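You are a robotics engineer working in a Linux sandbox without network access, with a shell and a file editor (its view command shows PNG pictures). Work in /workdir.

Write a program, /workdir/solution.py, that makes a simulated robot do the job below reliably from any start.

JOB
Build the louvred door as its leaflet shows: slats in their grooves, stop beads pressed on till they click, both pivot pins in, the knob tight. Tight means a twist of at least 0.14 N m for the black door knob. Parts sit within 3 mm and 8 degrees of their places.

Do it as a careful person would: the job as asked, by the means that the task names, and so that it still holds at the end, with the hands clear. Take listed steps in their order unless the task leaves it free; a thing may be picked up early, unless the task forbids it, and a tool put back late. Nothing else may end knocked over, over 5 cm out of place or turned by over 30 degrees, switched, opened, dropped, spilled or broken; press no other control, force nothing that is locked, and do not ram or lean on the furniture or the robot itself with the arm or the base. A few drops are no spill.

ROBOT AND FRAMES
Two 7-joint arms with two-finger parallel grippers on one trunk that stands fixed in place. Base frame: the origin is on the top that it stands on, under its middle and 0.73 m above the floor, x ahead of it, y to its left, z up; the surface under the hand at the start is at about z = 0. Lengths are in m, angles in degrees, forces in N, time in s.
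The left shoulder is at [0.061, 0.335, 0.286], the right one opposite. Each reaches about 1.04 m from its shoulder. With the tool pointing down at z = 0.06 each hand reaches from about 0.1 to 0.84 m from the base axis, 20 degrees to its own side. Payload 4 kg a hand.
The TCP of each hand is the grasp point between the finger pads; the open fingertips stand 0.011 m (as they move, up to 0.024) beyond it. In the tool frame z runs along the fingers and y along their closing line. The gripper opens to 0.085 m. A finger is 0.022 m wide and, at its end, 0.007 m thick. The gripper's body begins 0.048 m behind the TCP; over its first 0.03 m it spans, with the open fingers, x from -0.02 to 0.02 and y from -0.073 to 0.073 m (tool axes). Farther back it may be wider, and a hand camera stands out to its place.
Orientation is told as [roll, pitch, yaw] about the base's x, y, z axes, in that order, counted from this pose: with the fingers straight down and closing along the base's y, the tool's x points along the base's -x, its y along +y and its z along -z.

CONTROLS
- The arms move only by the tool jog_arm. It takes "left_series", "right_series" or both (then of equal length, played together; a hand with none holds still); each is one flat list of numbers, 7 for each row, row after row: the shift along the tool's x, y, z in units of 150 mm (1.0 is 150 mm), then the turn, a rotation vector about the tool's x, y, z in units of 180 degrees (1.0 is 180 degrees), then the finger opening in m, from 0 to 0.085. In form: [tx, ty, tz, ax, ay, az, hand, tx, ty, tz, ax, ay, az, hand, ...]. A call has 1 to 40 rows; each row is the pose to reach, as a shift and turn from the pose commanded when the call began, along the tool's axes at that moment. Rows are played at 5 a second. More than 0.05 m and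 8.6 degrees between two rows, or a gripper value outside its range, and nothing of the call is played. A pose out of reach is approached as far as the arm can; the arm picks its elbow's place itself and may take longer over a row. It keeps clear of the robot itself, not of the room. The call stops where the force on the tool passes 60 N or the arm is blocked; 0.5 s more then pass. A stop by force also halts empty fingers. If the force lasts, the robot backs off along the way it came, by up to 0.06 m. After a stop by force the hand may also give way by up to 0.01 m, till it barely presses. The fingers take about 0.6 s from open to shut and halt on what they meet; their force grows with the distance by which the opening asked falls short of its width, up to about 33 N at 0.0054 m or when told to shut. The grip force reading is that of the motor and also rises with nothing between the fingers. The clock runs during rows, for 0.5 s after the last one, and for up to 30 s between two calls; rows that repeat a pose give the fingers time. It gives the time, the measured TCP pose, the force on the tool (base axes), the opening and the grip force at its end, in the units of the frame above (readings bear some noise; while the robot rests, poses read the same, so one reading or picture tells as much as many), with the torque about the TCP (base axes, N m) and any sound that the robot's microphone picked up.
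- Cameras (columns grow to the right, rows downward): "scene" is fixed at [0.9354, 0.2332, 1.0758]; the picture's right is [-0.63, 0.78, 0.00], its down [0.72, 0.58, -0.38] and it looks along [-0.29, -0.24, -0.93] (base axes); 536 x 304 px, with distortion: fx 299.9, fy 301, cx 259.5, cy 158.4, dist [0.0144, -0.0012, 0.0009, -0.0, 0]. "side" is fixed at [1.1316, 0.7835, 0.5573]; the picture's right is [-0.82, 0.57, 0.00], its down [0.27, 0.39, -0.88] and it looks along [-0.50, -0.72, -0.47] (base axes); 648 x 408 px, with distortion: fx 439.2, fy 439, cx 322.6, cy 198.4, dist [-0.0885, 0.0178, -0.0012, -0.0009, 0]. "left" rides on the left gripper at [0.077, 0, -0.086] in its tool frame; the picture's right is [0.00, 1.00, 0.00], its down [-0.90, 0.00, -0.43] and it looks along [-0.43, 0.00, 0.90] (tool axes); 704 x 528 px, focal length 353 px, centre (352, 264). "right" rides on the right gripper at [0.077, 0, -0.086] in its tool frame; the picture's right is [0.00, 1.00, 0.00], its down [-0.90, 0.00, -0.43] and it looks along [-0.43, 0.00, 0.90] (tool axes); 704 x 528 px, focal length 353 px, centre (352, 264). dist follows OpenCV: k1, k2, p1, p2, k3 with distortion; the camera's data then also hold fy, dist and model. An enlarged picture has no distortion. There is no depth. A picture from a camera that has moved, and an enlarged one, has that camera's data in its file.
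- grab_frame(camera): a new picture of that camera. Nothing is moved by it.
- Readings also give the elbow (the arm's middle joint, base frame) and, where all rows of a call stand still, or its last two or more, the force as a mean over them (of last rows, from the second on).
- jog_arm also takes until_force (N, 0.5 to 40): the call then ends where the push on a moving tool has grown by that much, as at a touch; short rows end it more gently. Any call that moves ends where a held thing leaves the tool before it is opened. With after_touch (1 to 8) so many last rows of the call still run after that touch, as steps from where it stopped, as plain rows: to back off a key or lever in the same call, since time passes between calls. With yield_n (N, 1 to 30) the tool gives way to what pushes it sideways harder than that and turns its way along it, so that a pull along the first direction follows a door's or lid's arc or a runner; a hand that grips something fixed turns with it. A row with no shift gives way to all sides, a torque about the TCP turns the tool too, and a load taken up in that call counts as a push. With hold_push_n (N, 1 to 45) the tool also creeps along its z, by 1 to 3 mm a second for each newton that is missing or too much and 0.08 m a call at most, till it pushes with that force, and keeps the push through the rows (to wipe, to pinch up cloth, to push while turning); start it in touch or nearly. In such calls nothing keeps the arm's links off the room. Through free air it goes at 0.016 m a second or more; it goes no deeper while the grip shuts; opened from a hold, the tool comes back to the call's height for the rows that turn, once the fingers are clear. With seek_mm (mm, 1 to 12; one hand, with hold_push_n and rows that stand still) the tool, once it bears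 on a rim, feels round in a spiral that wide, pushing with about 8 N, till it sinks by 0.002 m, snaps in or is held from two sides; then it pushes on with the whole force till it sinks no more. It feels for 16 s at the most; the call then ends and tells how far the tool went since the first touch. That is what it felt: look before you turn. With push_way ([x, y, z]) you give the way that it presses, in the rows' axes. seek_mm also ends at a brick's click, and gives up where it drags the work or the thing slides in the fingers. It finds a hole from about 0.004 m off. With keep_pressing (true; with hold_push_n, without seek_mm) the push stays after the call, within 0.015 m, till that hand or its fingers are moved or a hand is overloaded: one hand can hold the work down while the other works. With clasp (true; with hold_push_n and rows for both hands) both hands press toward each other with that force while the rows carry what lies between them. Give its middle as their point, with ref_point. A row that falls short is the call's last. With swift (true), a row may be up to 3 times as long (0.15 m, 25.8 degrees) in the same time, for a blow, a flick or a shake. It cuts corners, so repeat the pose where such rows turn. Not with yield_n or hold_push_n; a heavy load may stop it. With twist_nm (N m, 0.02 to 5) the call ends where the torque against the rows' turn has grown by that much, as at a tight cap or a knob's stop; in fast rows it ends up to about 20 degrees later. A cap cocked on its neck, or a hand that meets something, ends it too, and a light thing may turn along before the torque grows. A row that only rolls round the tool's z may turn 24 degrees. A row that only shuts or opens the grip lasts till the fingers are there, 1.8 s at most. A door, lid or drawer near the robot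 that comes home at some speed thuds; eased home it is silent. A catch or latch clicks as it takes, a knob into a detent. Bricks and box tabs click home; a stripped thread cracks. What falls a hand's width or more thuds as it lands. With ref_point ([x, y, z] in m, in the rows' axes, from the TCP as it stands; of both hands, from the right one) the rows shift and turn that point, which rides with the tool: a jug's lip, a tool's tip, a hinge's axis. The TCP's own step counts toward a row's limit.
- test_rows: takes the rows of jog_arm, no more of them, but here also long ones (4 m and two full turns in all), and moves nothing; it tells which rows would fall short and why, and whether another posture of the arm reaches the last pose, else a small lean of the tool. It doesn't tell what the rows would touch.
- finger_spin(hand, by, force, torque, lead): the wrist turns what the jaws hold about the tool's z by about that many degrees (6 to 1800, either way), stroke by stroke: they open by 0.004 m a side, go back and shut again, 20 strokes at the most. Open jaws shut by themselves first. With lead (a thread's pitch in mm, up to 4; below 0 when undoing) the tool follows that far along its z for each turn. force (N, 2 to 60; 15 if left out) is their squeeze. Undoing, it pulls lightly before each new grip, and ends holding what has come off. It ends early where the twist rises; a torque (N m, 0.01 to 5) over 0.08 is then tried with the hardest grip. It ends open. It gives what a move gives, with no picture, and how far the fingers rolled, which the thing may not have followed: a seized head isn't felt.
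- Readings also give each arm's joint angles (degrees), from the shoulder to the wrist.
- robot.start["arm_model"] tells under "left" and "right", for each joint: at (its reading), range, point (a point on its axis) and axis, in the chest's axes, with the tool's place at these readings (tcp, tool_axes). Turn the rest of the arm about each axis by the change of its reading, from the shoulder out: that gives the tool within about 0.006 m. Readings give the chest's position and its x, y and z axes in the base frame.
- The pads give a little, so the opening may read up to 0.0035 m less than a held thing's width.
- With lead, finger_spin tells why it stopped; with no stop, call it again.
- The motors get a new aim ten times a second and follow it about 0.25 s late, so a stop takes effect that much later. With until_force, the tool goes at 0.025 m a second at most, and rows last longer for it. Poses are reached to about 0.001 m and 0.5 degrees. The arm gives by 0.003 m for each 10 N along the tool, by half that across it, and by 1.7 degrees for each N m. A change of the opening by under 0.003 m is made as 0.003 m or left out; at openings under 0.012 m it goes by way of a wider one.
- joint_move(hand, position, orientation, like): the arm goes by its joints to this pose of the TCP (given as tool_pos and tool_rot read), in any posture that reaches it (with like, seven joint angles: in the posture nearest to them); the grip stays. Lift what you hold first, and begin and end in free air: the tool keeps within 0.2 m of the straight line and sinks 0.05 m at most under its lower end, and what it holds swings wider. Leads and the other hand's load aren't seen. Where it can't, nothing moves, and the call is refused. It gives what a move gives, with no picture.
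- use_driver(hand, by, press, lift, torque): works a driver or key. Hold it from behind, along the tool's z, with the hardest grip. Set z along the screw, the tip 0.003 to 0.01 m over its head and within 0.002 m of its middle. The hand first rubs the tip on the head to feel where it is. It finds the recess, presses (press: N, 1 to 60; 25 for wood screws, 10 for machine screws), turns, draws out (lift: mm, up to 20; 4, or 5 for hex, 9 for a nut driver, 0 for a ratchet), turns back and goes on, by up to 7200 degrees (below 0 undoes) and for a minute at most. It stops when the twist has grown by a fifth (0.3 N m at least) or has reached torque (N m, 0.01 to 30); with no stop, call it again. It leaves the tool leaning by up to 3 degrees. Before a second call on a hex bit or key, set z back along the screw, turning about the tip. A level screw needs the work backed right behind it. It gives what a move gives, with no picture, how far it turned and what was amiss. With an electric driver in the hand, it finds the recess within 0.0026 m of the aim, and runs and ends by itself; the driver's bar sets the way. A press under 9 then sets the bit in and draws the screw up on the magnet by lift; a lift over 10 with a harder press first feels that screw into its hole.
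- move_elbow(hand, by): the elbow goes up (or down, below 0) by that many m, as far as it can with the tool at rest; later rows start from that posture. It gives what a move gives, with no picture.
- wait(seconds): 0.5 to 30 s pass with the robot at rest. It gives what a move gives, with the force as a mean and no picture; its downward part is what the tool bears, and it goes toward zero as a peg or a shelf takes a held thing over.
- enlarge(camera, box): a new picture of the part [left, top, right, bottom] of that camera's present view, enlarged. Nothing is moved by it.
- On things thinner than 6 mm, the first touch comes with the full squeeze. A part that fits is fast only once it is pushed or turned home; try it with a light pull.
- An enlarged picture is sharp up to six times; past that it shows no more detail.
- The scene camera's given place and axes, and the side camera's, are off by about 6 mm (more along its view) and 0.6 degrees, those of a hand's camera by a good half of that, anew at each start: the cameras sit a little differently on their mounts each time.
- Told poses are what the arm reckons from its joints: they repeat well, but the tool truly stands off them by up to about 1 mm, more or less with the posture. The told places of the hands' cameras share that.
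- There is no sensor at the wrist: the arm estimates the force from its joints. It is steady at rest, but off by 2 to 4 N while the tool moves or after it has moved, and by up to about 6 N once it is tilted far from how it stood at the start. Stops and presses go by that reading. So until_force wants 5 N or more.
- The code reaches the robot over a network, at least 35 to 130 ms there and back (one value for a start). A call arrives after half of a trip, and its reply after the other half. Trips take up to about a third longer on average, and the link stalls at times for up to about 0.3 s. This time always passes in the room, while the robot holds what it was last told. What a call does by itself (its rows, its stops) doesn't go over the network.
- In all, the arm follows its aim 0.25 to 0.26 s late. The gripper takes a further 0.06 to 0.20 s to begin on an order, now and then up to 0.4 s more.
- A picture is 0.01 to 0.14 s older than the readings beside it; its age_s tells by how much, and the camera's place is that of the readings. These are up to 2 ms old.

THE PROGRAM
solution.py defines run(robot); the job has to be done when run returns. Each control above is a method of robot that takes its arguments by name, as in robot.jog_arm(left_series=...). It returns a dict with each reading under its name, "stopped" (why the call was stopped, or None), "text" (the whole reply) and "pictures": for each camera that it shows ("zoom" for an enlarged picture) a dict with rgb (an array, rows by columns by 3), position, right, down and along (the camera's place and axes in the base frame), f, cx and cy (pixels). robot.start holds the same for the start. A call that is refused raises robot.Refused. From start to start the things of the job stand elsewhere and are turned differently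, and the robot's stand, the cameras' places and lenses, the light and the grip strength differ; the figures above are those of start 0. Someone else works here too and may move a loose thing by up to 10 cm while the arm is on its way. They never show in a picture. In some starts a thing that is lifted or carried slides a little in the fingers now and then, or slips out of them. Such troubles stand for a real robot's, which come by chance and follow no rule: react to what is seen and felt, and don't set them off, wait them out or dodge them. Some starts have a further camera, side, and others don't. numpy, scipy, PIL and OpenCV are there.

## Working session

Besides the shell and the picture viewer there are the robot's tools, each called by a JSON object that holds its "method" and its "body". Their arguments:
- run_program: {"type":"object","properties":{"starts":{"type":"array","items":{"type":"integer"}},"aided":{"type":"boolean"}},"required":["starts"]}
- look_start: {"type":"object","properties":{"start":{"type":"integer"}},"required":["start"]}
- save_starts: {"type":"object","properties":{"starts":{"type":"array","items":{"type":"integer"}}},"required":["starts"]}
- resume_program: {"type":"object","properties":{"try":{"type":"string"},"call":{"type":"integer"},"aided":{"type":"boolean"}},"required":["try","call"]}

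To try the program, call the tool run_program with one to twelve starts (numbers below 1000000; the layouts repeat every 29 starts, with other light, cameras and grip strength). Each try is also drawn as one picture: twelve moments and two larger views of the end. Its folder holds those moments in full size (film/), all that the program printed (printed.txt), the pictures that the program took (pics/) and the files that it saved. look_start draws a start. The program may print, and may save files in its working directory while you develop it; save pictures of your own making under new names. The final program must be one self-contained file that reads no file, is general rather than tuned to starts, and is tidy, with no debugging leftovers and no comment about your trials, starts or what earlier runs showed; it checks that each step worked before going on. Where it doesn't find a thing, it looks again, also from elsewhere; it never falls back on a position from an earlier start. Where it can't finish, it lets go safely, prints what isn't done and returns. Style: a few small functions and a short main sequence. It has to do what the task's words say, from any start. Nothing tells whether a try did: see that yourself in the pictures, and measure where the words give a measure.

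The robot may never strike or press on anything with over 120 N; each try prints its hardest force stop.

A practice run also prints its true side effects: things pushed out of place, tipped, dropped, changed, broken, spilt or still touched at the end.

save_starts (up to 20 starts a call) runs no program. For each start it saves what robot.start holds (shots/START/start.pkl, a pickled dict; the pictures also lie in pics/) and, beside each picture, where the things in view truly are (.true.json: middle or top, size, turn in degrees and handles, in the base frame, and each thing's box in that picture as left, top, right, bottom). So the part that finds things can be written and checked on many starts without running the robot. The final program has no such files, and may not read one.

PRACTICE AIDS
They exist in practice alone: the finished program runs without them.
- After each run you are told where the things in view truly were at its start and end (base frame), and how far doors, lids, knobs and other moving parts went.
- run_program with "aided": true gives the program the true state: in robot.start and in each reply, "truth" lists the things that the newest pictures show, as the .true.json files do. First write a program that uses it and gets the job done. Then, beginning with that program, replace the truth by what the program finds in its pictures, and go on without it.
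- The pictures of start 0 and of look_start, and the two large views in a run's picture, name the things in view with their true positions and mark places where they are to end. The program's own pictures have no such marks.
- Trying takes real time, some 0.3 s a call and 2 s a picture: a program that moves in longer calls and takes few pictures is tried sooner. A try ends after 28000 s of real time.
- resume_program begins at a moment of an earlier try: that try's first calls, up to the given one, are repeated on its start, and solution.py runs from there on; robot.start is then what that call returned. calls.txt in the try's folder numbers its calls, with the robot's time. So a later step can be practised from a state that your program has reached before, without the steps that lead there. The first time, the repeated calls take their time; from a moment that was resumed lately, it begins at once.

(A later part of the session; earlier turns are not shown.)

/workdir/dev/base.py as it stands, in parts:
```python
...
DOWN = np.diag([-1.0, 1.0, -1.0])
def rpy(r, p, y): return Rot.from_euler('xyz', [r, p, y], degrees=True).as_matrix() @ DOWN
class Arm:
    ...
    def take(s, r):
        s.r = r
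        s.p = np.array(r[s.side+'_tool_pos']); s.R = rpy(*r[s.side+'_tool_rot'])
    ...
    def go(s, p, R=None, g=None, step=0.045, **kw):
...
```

{"method": "run_program", "body": {"starts": [0], "aided": true}}

```text
start 0: the program ran to its end; ended at 7 s after 10 calls; force stops 0; side effects: none; picture: runs/003_start0/film.png
truly, at the start (base frame, m): white louvre slat middle [0.555, -0.196, 0.028], turned 180.0 degrees; white louvre slat middle [0.555, -0.226, 0.028], turned 180.0 degrees; white louvre slat middle [0.555, -0.256, 0.028], turned 180.0 degrees; white louvre slat middle [0.555, -0.286, 0.028], turned 180.0 degrees; white louvre slat middle [0.555, -0.316, 0.028], turned 180.0 degrees; white louvre slat middle [0.555, -0.346, 0.028], turned 180.0 degrees; white louvre slat middle [0.555, 0.316, 0.028], turned 180.0 degrees; white louvre slat middle [0.555, 0.346, 0.028], turned 180.0 degrees; white louvre slat middle [0.555, 0.376, 0.028], turned 180.0 degrees; white louvre slat middle [0.555, 0.406, 0.028], turned 180.0 degrees; white louvre slat middle [0.555, 0.436, 0.028], turned 180.0 degrees; white louvre slat middle [0.555, 0.466, 0.028], turned 180.0 degrees; pivot pin middle [0.691, -0.274, 0.029], turned 0.0 degrees; pivot pin middle [0.691, 0.394, 0.029], turned 180.0 degrees; green stop bead middle [0.765, -0.26, 0.025], turned 90.0 degrees; green stop bead middle [0.765, -0.065, 0.025], turned 90.0 degrees
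truly, at the end (base frame, m): white louvre slat middle [0.555, -0.196, 0.028], turned 180.0 degrees; white louvre slat middle [0.555, -0.226, 0.028], turned 180.0 degrees; white louvre slat middle [0.555, -0.256, 0.028], turned 180.0 degrees; white louvre slat middle [0.555, -0.286, 0.028], turned 180.0 degrees; white louvre slat middle [0.555, -0.316, 0.028], turned 180.0 degrees; white louvre slat middle [0.555, -0.346, 0.028], turned 180.0 degrees; white louvre slat middle [0.555, 0.316, 0.028], turned 180.0 degrees; white louvre slat middle [0.555, 0.346, 0.028], turned 180.0 degrees; white louvre slat middle [0.555, 0.376, 0.028], turned 180.0 degrees; white louvre slat middle [0.555, 0.406, 0.028], turned 180.0 degrees; white louvre slat middle [0.555, 0.436, 0.028], turned 180.0 degrees; white louvre slat middle [0.555, 0.466, 0.028], turned 180.0 degrees; pivot pin middle [0.691, -0.274, 0.029], turned 0.0 degrees; pivot pin middle [0.691, 0.394, 0.029], turned 180.0 degrees; green stop bead middle [0.765, -0.26, 0.025], turned 90.0 degrees; green stop bead middle [0.765, -0.065, 0.025], turned 90.0 degrees
left go [0.5  0.45 0.35] -> [0.4994 0.4487 0.3504] [0.0, 0.0, -0.1] None [0.1, 1.1, 1.4] 0.0851 []
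time: 3.0
left_tool_pos: [0.4994, 0.4487, 0.3504]
left_tool_rot: [0.0, 0.0, -0.1]
left_force: [0.1, 1.1, 1.4]
left_torque: [-0.11, 0.18, 0.03]
left_width: 0.0851
left_finger_force: 0.0
left_joint angles: [-47.6, 28.6, -55.9, 73.0, 23.4, 90.0, 175.3]
left_elbow: [0.1869, 0.4809, 0.658]
right_tool_pos: [0.4088, -0.2116, 0.3695]
right_tool_rot: [0.0, -0.1, -0.1]
right_force: [-0.3, 0.4, 0.0]
right_torque: [-0.04, -0.01, 0.02]
right_width: 0.0851
right_finger_force: 0.1
right_joint angles: [-33.9, 20.1, -73.9, 85.4, 19.3, 88.8, 140.5]
right_elbow: [0.169, -0.416, 0.6831]
left joints allow a turn about the tool's z of: [30.0, -360.0]
chest position: [-0.0, 0.0, 0.2859]
chest axes: [[1.0, 0.0, 0.0], [0.0, 1.0, 0.0], [0.0, 0.0, 1.0]]
2.20 times; it has an f, cx and cy of its own dict_keys(['stopped', 'text', '2.20 times; it has an f, cx and cy of its own', 'truth', 'pictures'])
right go [0.62 0.06 0.3 ] -> [0.6038 0.04   0.3046] [0.0, -0.1, -0.1] None [0.4, -0.7, 1.1] 0.0851 []
right go [0.52 0.1  0.3 ] -> [0.6039 0.0399 0.3048] [0.0, -0.2, -0.1] None [0.2, -0.7, 1.0] 0.0851 []
time: 6.7
left_tool_pos: [0.4993, 0.4487, 0.3504]
left_tool_rot: [0.0, 0.0, -0.1]
left_force: [-0.5, 0.5, 1.4]
left_torque: [-0.04, 0.1, 0.01]
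left_width: 0.0851
left_finger_force: 0.0
left_joint angles: [-47.6, 28.6, -55.9, 73.0, 23.3, 90.0, 175.3]
left_elbow: [0.1869, 0.4809, 0.658]
right_tool_pos: [0.6039, 0.0399, 0.3048]
right_tool_rot: [0.0, -0.2, -0.1]
right_force: [0.2, -0.7, 1.0]
right_torque: [0.13, 0.16, 0.04]
right_width: 0.0851
right_finger_force: 0.1
right_joint angles: [33.4, 63.3, -46.6, 3.1, 45.6, 114.5, 144.1]
right_elbow: [0.3761, -0.1301, 0.4789]
right hand out of reach, approached as far as the arm can: row 1 (row 1: joint 4 at its end (1 is at the shoulder); short by 0.011 m and 8.0 degrees)
right joints allow a turn about the tool's z of: [320.0, -30.0]
chest position: [-0.0, 0.0, 0.2859]
chest axes: [[1.0, 0.0, 0.0], [0.0, 1.0, 0.0], [0.0, 0.0, 1.0]]
taken
```

```bash
cd /workdir; ls runs/003_start0 runs/003_start0/*/; cat runs/003_start0/calls.txt
```

```text
runs/003_start0:
calls.txt
film
film.png
pics
printed.txt
solution.py

runs/003_start0/film/:
00_0s.png
01_0s.png
02_0s.png
03_6s.png
04_6s.png
05_6s.png
06_6s.png
07_6s.png
08_6s.png
09_7s.png
10_7s.png
11_7s.png

runs/003_start0/pics/:
000_left.json
000_left.png
000_right.json
000_right.png
000_scene.json
000_scene.png
000_side.json
000_side.png
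002_zoom.json
002_zoom.png
005_right.json
005_right.png
007_right.json
007_right.png
008_zoom.json
008_zoom.png
009_zoom.json
009_zoom.png
010_zoom.json
010_zoom.png
011_zoom.json
011_zoom.png
1 3.0 s jog_arm
2 3.1 s enlarge
3 5.9 s jog_arm
4 5.9 s grab_frame
5 6.7 s jog_arm
6 6.8 s grab_frame
7 6.9 s enlarge
8 7.0 s enlarge
9 7.0 s enlarge
10 7.2 s enlarge
```

View /workdir/runs/003_start0/pics/002_zoom.png

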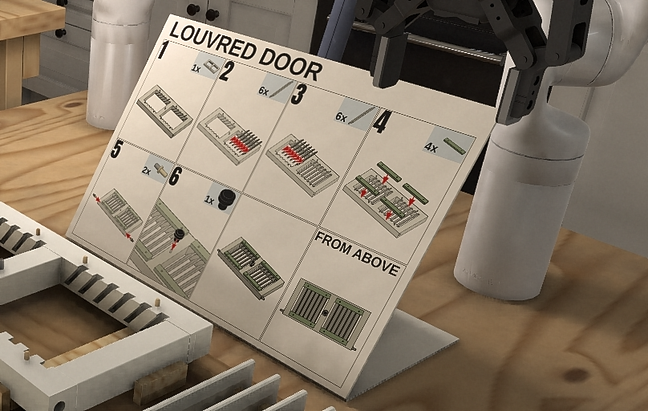

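View /workdir/runs/003_start0/pics/005_right.png

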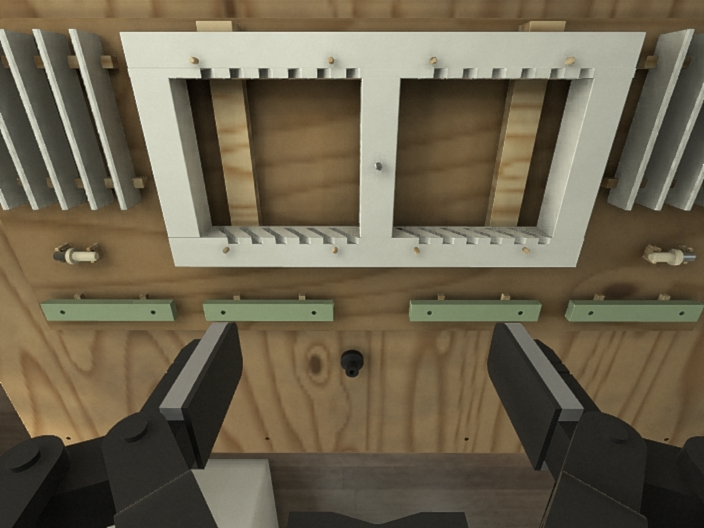

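View /workdir/runs/003_start0/pics/008_zoom.png

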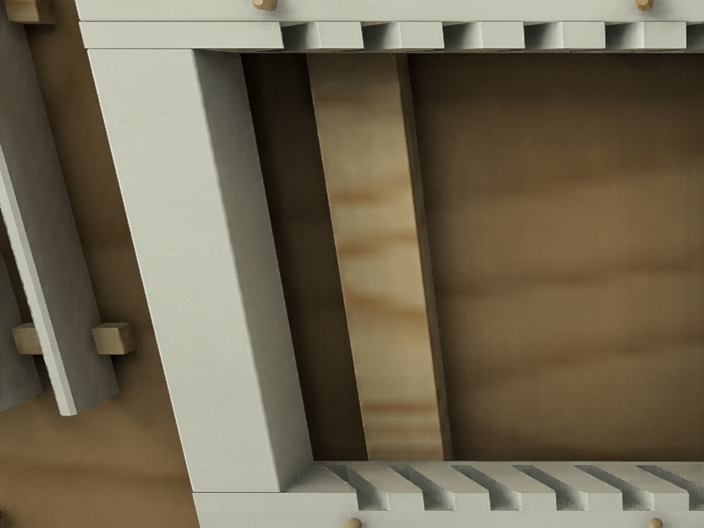

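```bash
cd /workdir; cat dev/base.py > solution.py; cat >> solution.py <<'EOF'
def run(robot):
    L,Rr=Arm(robot,'left'),Arm(robot,'right')
    r=L.go([0.45,0.50,0.33],rpy(0,0,0))
    for b in ([420,90,500,150],[475,100,555,165],[400,125,480,185],[445,140,525,205]):
        robot.enlarge(camera='side',box=b)
    for b in ([205,230,255,270],[380,290,440,330],[205,160,265,200],[370,245,430,285],[300,290,410,370],[260,170,440,280]):
        robot.enlarge(camera='side',box=b)
    r=Rr.go([0.48,0.0,0.28],rpy(0,0,0))
    r=Rr.go([0.48,0.0,0.28],rpy(0,0,-90))
    robot.grab_frame(camera='right')
    r=Rr.go([0.48,0.0,0.28],rpy(0,0,-180))
    robot.grab_frame(camera='right')
    print(r['text'])
EOF
```

```text
(no output)
```

{"method": "run_program", "body": {"starts": [0], "aided": true}}

```text
start 0: the program ran to its end; ended at 14 s after 16 calls; force stops 0; side effects: none; picture: runs/004_start0/film.png
truly, at the start (base frame, m): white louvre slat middle [0.555, -0.196, 0.028], turned 180.0 degrees; white louvre slat middle [0.555, -0.226, 0.028], turned 180.0 degrees; white louvre slat middle [0.555, -0.256, 0.028], turned 180.0 degrees; white louvre slat middle [0.555, -0.286, 0.028], turned 180.0 degrees; white louvre slat middle [0.555, -0.316, 0.028], turned 180.0 degrees; white louvre slat middle [0.555, -0.346, 0.028], turned 180.0 degrees; white louvre slat middle [0.555, 0.316, 0.028], turned 180.0 degrees; white louvre slat middle [0.555, 0.346, 0.028], turned 180.0 degrees; white louvre slat middle [0.555, 0.376, 0.028], turned 180.0 degrees; white louvre slat middle [0.555, 0.406, 0.028], turned 180.0 degrees; white louvre slat middle [0.555, 0.436, 0.028], turned 180.0 degrees; white louvre slat middle [0.555, 0.466, 0.028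], turned 180.0 degrees; pivot pin middle [0.691, -0.274, 0.029], turned 0.0 degrees; pivot pin middle [0.691, 0.394, 0.029], turned 180.0 degrees; green stop bead middle [0.765, -0.26, 0.025], turned 90.0 degrees; green stop bead middle [0.765, -0.065, 0.025], turned 90.0 degrees
truly, at the end (base frame, m): white louvre slat middle [0.555, -0.196, 0.028], turned 180.0 degrees; white louvre slat middle [0.555, -0.226, 0.028], turned 180.0 degrees; white louvre slat middle [0.555, -0.256, 0.028], turned 180.0 degrees; white louvre slat middle [0.555, -0.286, 0.028], turned 180.0 degrees; white louvre slat middle [0.555, -0.316, 0.028], turned 180.0 degrees; white louvre slat middle [0.555, -0.346, 0.028], turned 180.0 degrees; white louvre slat middle [0.555, 0.316, 0.028], turned 180.0 degrees; white louvre slat middle [0.555, 0.346, 0.028], turned 180.0 degrees; white louvre slat middle [0.555, 0.376, 0.028], turned 180.0 degrees; white louvre slat middle [0.555, 0.406, 0.028], turned 180.0 degrees; white louvre slat middle [0.555, 0.436, 0.028], turned 180.0 degrees; white louvre slat middle [0.555, 0.466, 0.028], turned 180.0 degrees; pivot pin middle [0.691, -0.274, 0.029], turned 0.0 degrees; pivot pin middle [0.691, 0.394, 0.029], turned 180.0 degrees; green stop bead middle [0.765, -0.26, 0.025], turned 90.0 degrees; green stop bead middle [0.765, -0.065, 0.025], turned 90.0 degrees
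left go [0.45 0.5  0.33] -> [0.45   0.4987 0.3299] [0.0, 0.0, -0.1] None [0.4, 0.2, 0.4] 0.0851 []
right go [0.48 0.   0.28] -> [ 0.4808 -0.0007  0.2806] [0.0, -0.1, -0.1] None [0.4, 0.5, -0.1] 0.0851 []
right go [0.48 0.   0.28] -> [0.4794 0.0008 0.2788] [-0.3, -0.1, -89.7] None [0.9, -0.8, 0.2] 0.0851 []
right go [0.48 0.   0.28] -> [4.799e-01 3.000e-04 2.804e-01] [-0.3, 0.2, 179.5] None [0.4, -0.1, 0.9] 0.0851 []
time: 13.5
left_tool_pos: [0.45, 0.4987, 0.33]
left_tool_rot: [0.0, 0.0, -0.1]
left_force: [0.3, -0.1, -0.1]
left_torque: [0.06, 0.09, 0.0]
left_width: 0.0851
left_finger_force: 0.0
left_joint angles: [-66.4, 31.6, -72.8, 82.0, 30.0, 88.0, 175.3]
left_elbow: [0.1369, 0.5309, 0.647]
right_tool_pos: [0.4799, 0.0003, 0.2804]
right_tool_rot: [-0.3, 0.2, 179.5]
right_force: [0.4, -0.1, 0.9]
right_torque: [-0.07, 0.13, 0.15]
right_width: 0.0851
right_finger_force: 0.1
right_joint angles: [30.4, 32.8, -14.0, 67.4, 7.6, 80.3, -44.0]
right_elbow: [0.2578, -0.2199, 0.64]
right joints allow a turn about the tool's z of: [150.0, -250.0]
chest position: [-0.0, 0.0, 0.2859]
chest axes: [[1.0, 0.0, 0.0], [0.0, 1.0, 0.0], [0.0, 0.0, 1.0]]
```

```bash
cd /workdir; cat > dev/mont.py <<'EOF'
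import sys, cv2, numpy as np
# usage: mont.py out cols width files...
out, cols, w = sys.argv[1], int(sys.argv[2]), int(sys.argv[3])
ims=[]
for f in sys.argv[4:]:
    i=cv2.imread(f); h=int(w*0.75)
    s=min(w/i.shape[1],h/i.shape[0]); i=cv2.resize(i,None,fx=s,fy=s,interpolation=cv2.INTER_AREA if s<1 else cv2.INTER_CUBIC)
    c=np.zeros((h,w,3),np.uint8); c[:min(h,i.shape[0]),:min(w,i.shape[1])]=i[:h,:w]
    cv2.putText(c,f.split('/')[-1][:-4],(4,14),0,0.45,(0,255,255),1); ims.append(c)
while len(ims)%cols: ims.append(np.zeros_like(ims[0]))
cv2.imwrite(out,np.vstack([np.hstack(ims[i:i+cols]) for i in range(0,len(ims),cols)]))
EOF
ls runs/004_start0/pics/*.png; P=runs/004_start0/pics; python3 dev/mont.py m.png 2 640 $P/00[2-5]_zoom.png; python3 dev/mont.py m2.png 3 520 $P/00[6-9]_zoom.png $P/01[01]_zoom.png; python3 dev/mont.py m3.png 2 704 $P/01*_right.png
```

```text
runs/004_start0/pics/000_left.png
runs/004_start0/pics/000_right.png
runs/004_start0/pics/000_scene.png
runs/004_start0/pics/000_side.png
runs/004_start0/pics/002_zoom.png
runs/004_start0/pics/003_zoom.png
runs/004_start0/pics/004_zoom.png
runs/004_start0/pics/005_zoom.png
runs/004_start0/pics/006_zoom.png
runs/004_start0/pics/007_zoom.png
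runs/004_start0/pics/008_zoom.png
runs/004_start0/pics/009_zoom.png
runs/004_start0/pics/010_zoom.png
runs/004_start0/pics/011_zoom.png
runs/004_start0/pics/015_right.png
runs/004_start0/pics/018_right.png
```

View /workdir/m.png

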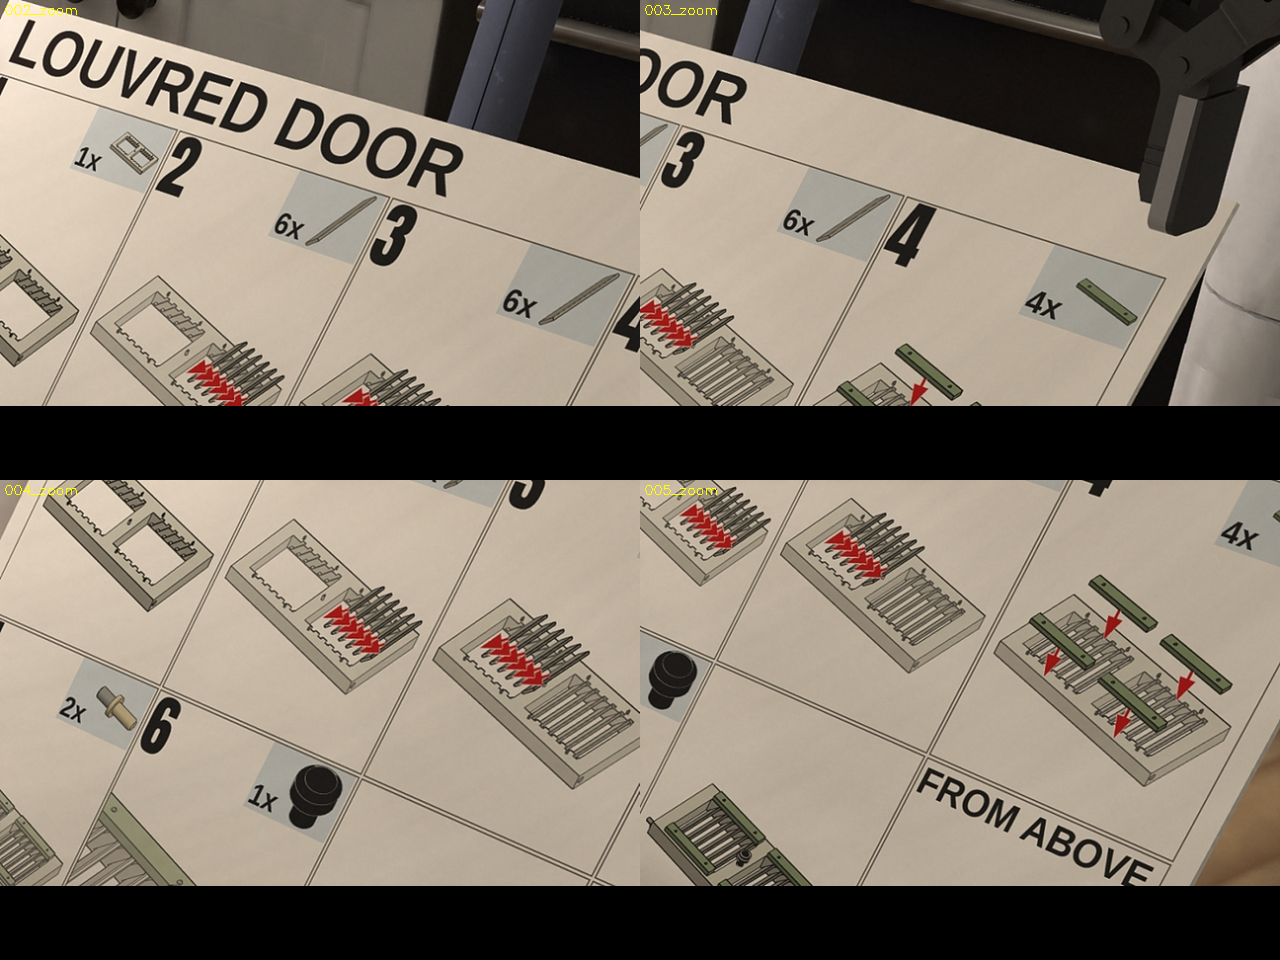

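View /workdir/m2.png

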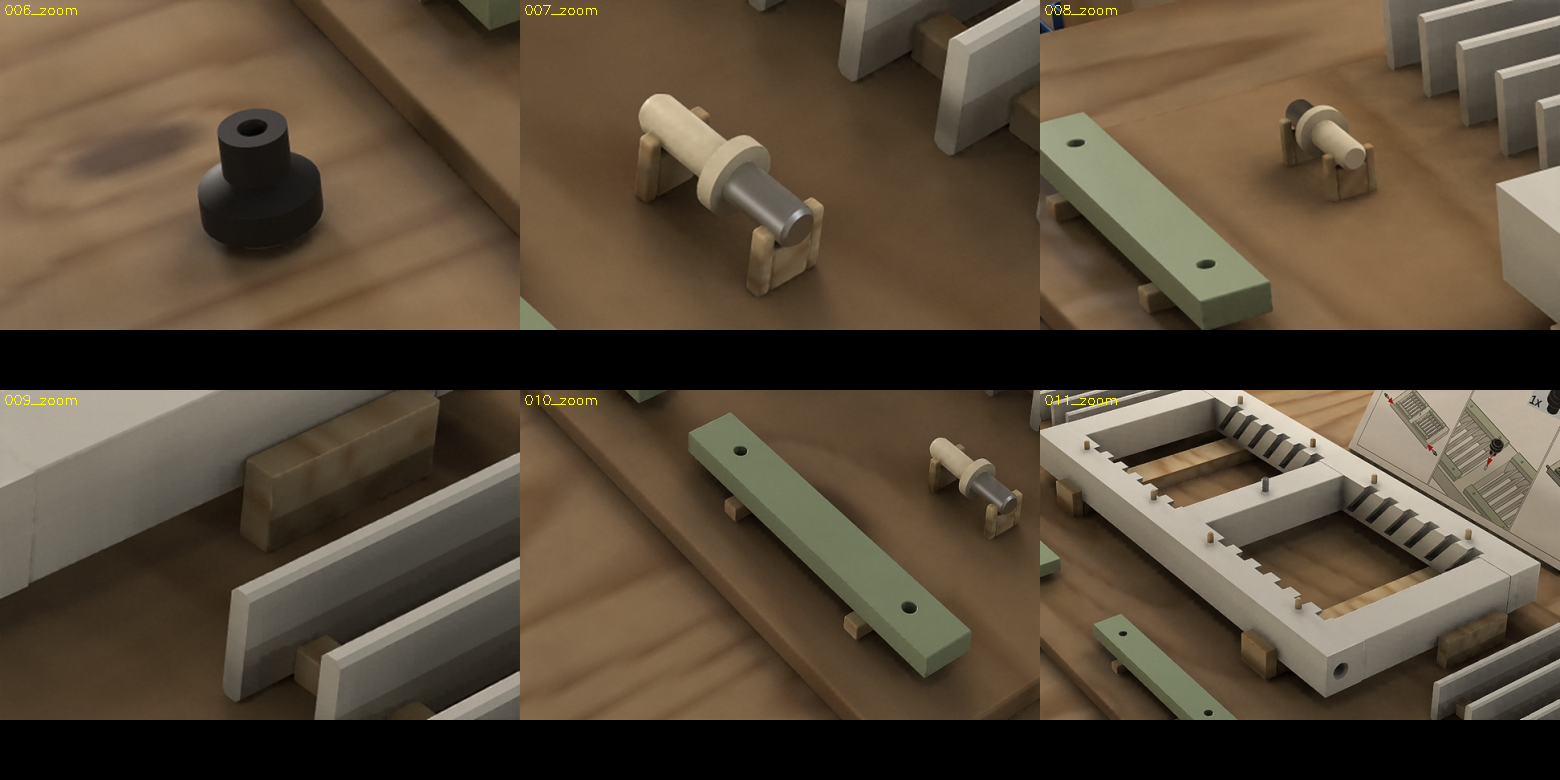

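View /workdir/m3.png

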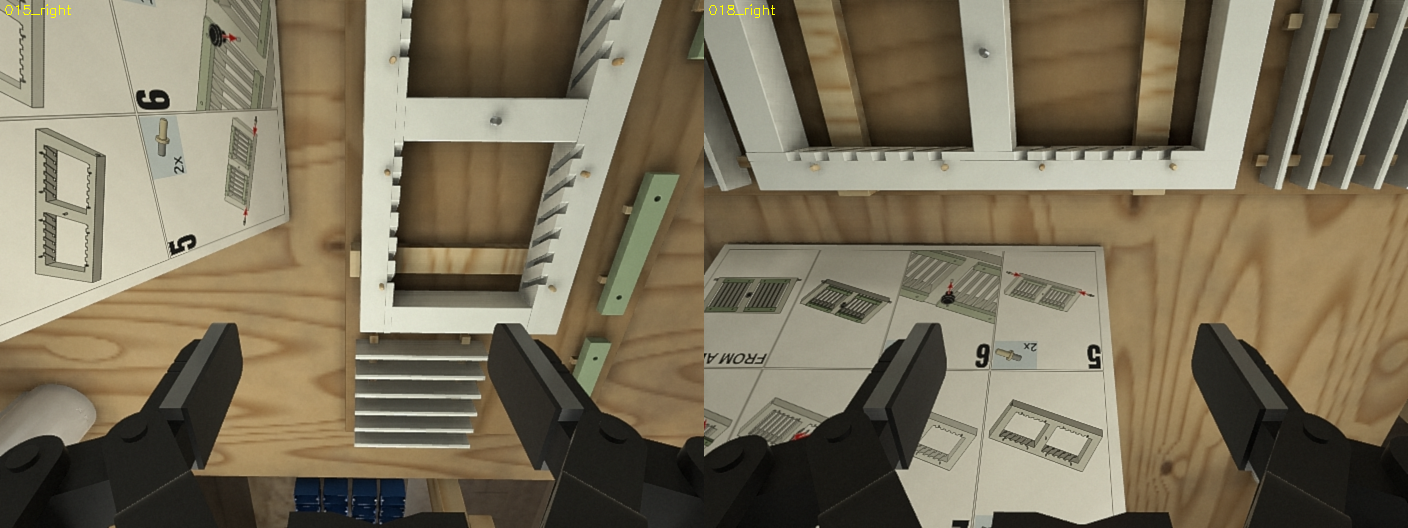

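```bash
cd /workdir
cat dev/base.py > solution.py; cat >> solution.py <<'EOF'
def zoom(robot, A, P, k=3):
    r=A.r; c=A.p+A.R@np.array([0.077,0,-0.086])
    ax=A.R@np.array([[0,1,0],[-0.9026,0,-0.4305],[-0.4305,0,0.9026]]).T
    q=ax.T@(np.array(P)-c); u,v=352+353.2*q[0]/q[2],264+353.2*q[1]/q[2]
    w,h=352/k,264/k
    u=np.clip(u,w,704-w); v=np.clip(v,h,528-h)
    robot.enlarge(camera=A.side,box=[int(u-w),int(v-h),int(u+w),int(v+h)])
def run(robot):
    L,Rr=Arm(robot,'left'),Arm(robot,'right')
    Rr.go([0.45,-0.4,0.35])
    def shot(p,R,pts=()):
        L.go(p,R); robot.wait(seconds=0.5); L.take(robot.wait(seconds=0.5))
        robot.grab_frame(camera='left')
        for P in pts: zoom(robot,L,P)
    shot([0.62,0.16,0.25],rpy(0,0,0))
    shot([0.60,0.16,0.13],rpy(0,0,0),[(0.63,0.12,0.05),(0.63,0.21,0.05),(0.555,0.06,0.05)])
    shot([0.60,0.16,0.22],rpy(0,0,90))
    shot([0.58,0.16,0.20],rpy(0,0,180),[(0.48,0.12,0.05),(0.48,0.21,0.05),(0.63,0.12,0.05),(0.63,0.21,0.05)])
    shot([0.62,0.06,0.22],rpy(0,-25,180))
    shot([0.62,0.06,0.12],rpy(0,-25,180))
    shot([0.72,0.25,0.12],rpy(0,-25,180),[(0.765,0.24,0.03)])
    shot([0.66,0.39,0.12],rpy(0,-25,180),[(0.691,0.394,0.03),(0.62,0.33,0.03)])
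    shot([0.62,0.30,0.18],rpy(0,0,270))
    shot([0.645,0.36,0.13],rpy(-25,0,0)@DOWN.T@rpy(0,0,270),[(0.645,0.27,0.04)])
    shot([0.60,0.16,0.18],rpy(-40,0,0)@DOWN.T@rpy(0,0,180),[(0.63,0.15,0.05),(0.48,0.15,0.05)])
    L.go([0.60,0.16,0.18],g=0.006); robot.grab_frame(camera='left')
    robot.enlarge(camera='side',box=[250,80,450,260])
    robot.grab_frame(camera='scene')
    print(L.r['text'])
EOF
```

```text
(no output)
```

{"method": "run_program", "body": {"starts": [0]}}

```text
start 0: the program ran to its end; ended at 54 s after 62 calls; force stops 0; side effects: none; picture: runs/005_start0/film.png
truly, at the start (base frame, m): white louvre slat middle [0.555, -0.196, 0.028], turned 180.0 degrees; white louvre slat middle [0.555, -0.226, 0.028], turned 180.0 degrees; white louvre slat middle [0.555, -0.256, 0.028], turned 180.0 degrees; white louvre slat middle [0.555, -0.286, 0.028], turned 180.0 degrees; white louvre slat middle [0.555, -0.316, 0.028], turned 180.0 degrees; white louvre slat middle [0.555, -0.346, 0.028], turned 180.0 degrees; white louvre slat middle [0.555, 0.316, 0.028], turned 180.0 degrees; white louvre slat middle [0.555, 0.346, 0.028], turned 180.0 degrees; white louvre slat middle [0.555, 0.376, 0.028], turned 180.0 degrees; white louvre slat middle [0.555, 0.406, 0.028], turned 180.0 degrees; white louvre slat middle [0.555, 0.436, 0.028], turned 180.0 degrees; white louvre slat middle [0.555, 0.466, 0.028], turned 180.0 degrees; pivot pin middle [0.691, -0.274, 0.029], turned 0.0 degrees; pivot pin middle [0.691, 0.394, 0.029], turned 180.0 degrees; green stop bead middle [0.765, -0.26, 0.025], turned 90.0 degrees; green stop bead middle [0.765, -0.065, 0.025], turned 90.0 degrees
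truly, at the end (base frame, m): white louvre slat middle [0.555, -0.196, 0.028], turned 180.0 degrees; white louvre slat middle [0.555, -0.226, 0.028], turned 180.0 degrees; white louvre slat middle [0.555, -0.256, 0.028], turned 180.0 degrees; white louvre slat middle [0.555, -0.286, 0.028], turned 180.0 degrees; white louvre slat middle [0.555, -0.316, 0.028], turned 180.0 degrees; white louvre slat middle [0.555, -0.346, 0.028], turned 180.0 degrees; white louvre slat middle [0.555, 0.316, 0.028], turned 180.0 degrees; white louvre slat middle [0.555, 0.346, 0.028], turned 180.0 degrees; white louvre slat middle [0.555, 0.376, 0.028], turned 180.0 degrees; white louvre slat middle [0.555, 0.406, 0.028], turned 180.0 degrees; white louvre slat middle [0.555, 0.436, 0.028], turned 180.0 degrees; white louvre slat middle [0.555, 0.466, 0.028], turned 180.0 degrees; pivot pin middle [0.691, -0.274, 0.029], turned 0.0 degrees; pivot pin middle [0.691, 0.394, 0.029], turned 180.0 degrees; green stop bead middle [0.765, -0.26, 0.025], turned 90.0 degrees; green stop bead middle [0.765, -0.065, 0.025], turned 90.0 degrees
right go [ 0.45 -0.4   0.35] -> [ 0.4497 -0.3999  0.3497] [0.1, 0.0, -0.1] None [-0.1, -0.2, -1.1] 0.0851 []
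left go [0.62 0.16 0.25] -> [0.6196 0.1594 0.2507] [0.0, 0.0, -0.1] None [-0.6, 1.2, 0.9] 0.0851 []
left go [0.6  0.16 0.13] -> [0.6002 0.1606 0.1309] [0.1, -0.1, -0.1] None [2.5, 0.4, 1.9] 0.0851 []
left go [0.6  0.16 0.22] -> [0.601  0.1602 0.2193] [-0.1, 0.1, 90.1] None [1.2, -0.6, 3.0] 0.0851 []
left go [0.58 0.16 0.2 ] -> [0.5793 0.1601 0.2002] [0.0, 0.1, -179.6] None [2.0, -0.8, 1.3] 0.0851 []
left go [0.62 0.06 0.22] -> [0.6097 0.085  0.2143] [-0.1, -19.0, 179.8] None [1.1, 0.2, 0.5] 0.0851 []
left go [0.62 0.06 0.12] -> [0.6121 0.077  0.1824] [0.0, -20.6, -179.8] None [2.0, 0.4, 0.0] 0.0851 []
left go [0.72 0.25 0.12] -> [0.6209 0.0957 0.1761] [0.0, -20.6, -179.8] None [1.3, 1.0, -0.5] 0.0851 []
left go [0.66 0.39 0.12] -> [0.6541 0.3578 0.1243] [0.1, -24.3, 179.7] None [0.8, -1.5, -1.8] 0.0851 []
left go [0.62 0.3  0.18] -> [0.6199 0.3008 0.1798] [0.3, -0.2, -89.7] None [1.1, -1.0, 1.3] 0.0851 []
left go [0.645 0.36  0.13 ] -> [0.6449 0.3595 0.1299] [-0.2, -24.9, -90.1] None [1.5, -0.7, 3.6] 0.0851 []
left go [0.6  0.16 0.18] -> [0.6013 0.1601 0.1802] [40.1, 0.2, -180.0] None [1.1, -1.4, 1.4] 0.0851 []
left go [0.6  0.16 0.18] -> [0.5992 0.1598 0.1798] [40.2, 0.0, -179.9] None [3.3, -1.8, 1.8] 0.0051 []
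time: 53.5
left_tool_pos: [0.5992, 0.1598, 0.1798]
left_tool_rot: [40.2, 0.0, -179.9]
left_force: [3.3, -1.8, 1.8]
left_torque: [0.44, 0.32, -0.41]
left_width: 0.0051
left_finger_force: 0.0
left_joint angles: [-17.6, 45.2, -25.6, 82.3, -26.7, 57.6, 13.9]
left_elbow: [0.3409, 0.425, 0.5841]
right_tool_pos: [0.4497, -0.3998, 0.3496]
right_tool_rot: [0.0, -0.1, -0.1]
right_force: [1.1, -0.6, -0.6]
right_torque: [0.23, 0.06, -0.02]
right_width: 0.0851
right_finger_force: 0.1
right_joint angles: [-57.9, 26.5, -74.4, 84.2, 25.5, 88.3, 164.4]
right_elbow: [0.148, -0.4899, 0.6649]
left joints allow a turn about the tool's z of: [220.0, -210.0]
chest position: [-0.0, 0.0, 0.2859]
chest axes: [[1.0, 0.0, 0.0], [0.0, 1.0, 0.0], [0.0, 0.0, 1.0]]
```

```bash
cd /workdir; P=runs/005_start0/pics; ls $P/*.png | xargs -n1 basename | tr '\n' ' '; python3 dev/mont.py m.png 4 440 $(ls $P/*_left.png | tail -n +2); python3 dev/mont.py m2.png 4 440 $P/*_zoom.png
```

```text
000_left.png 000_right.png 000_scene.png 000_side.png 006_left.png 010_left.png 011_zoom.png 012_zoom.png 013_zoom.png 018_left.png 023_left.png 024_zoom.png 025_zoom.png 026_zoom.png 027_zoom.png 032_left.png 037_left.png 041_left.png 042_zoom.png 047_left.png 048_zoom.png 049_zoom.png 054_left.png 059_left.png 060_zoom.png 065_left.png 066_zoom.png 067_zoom.png 069_left.png 070_zoom.png 071_scene.png 
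```

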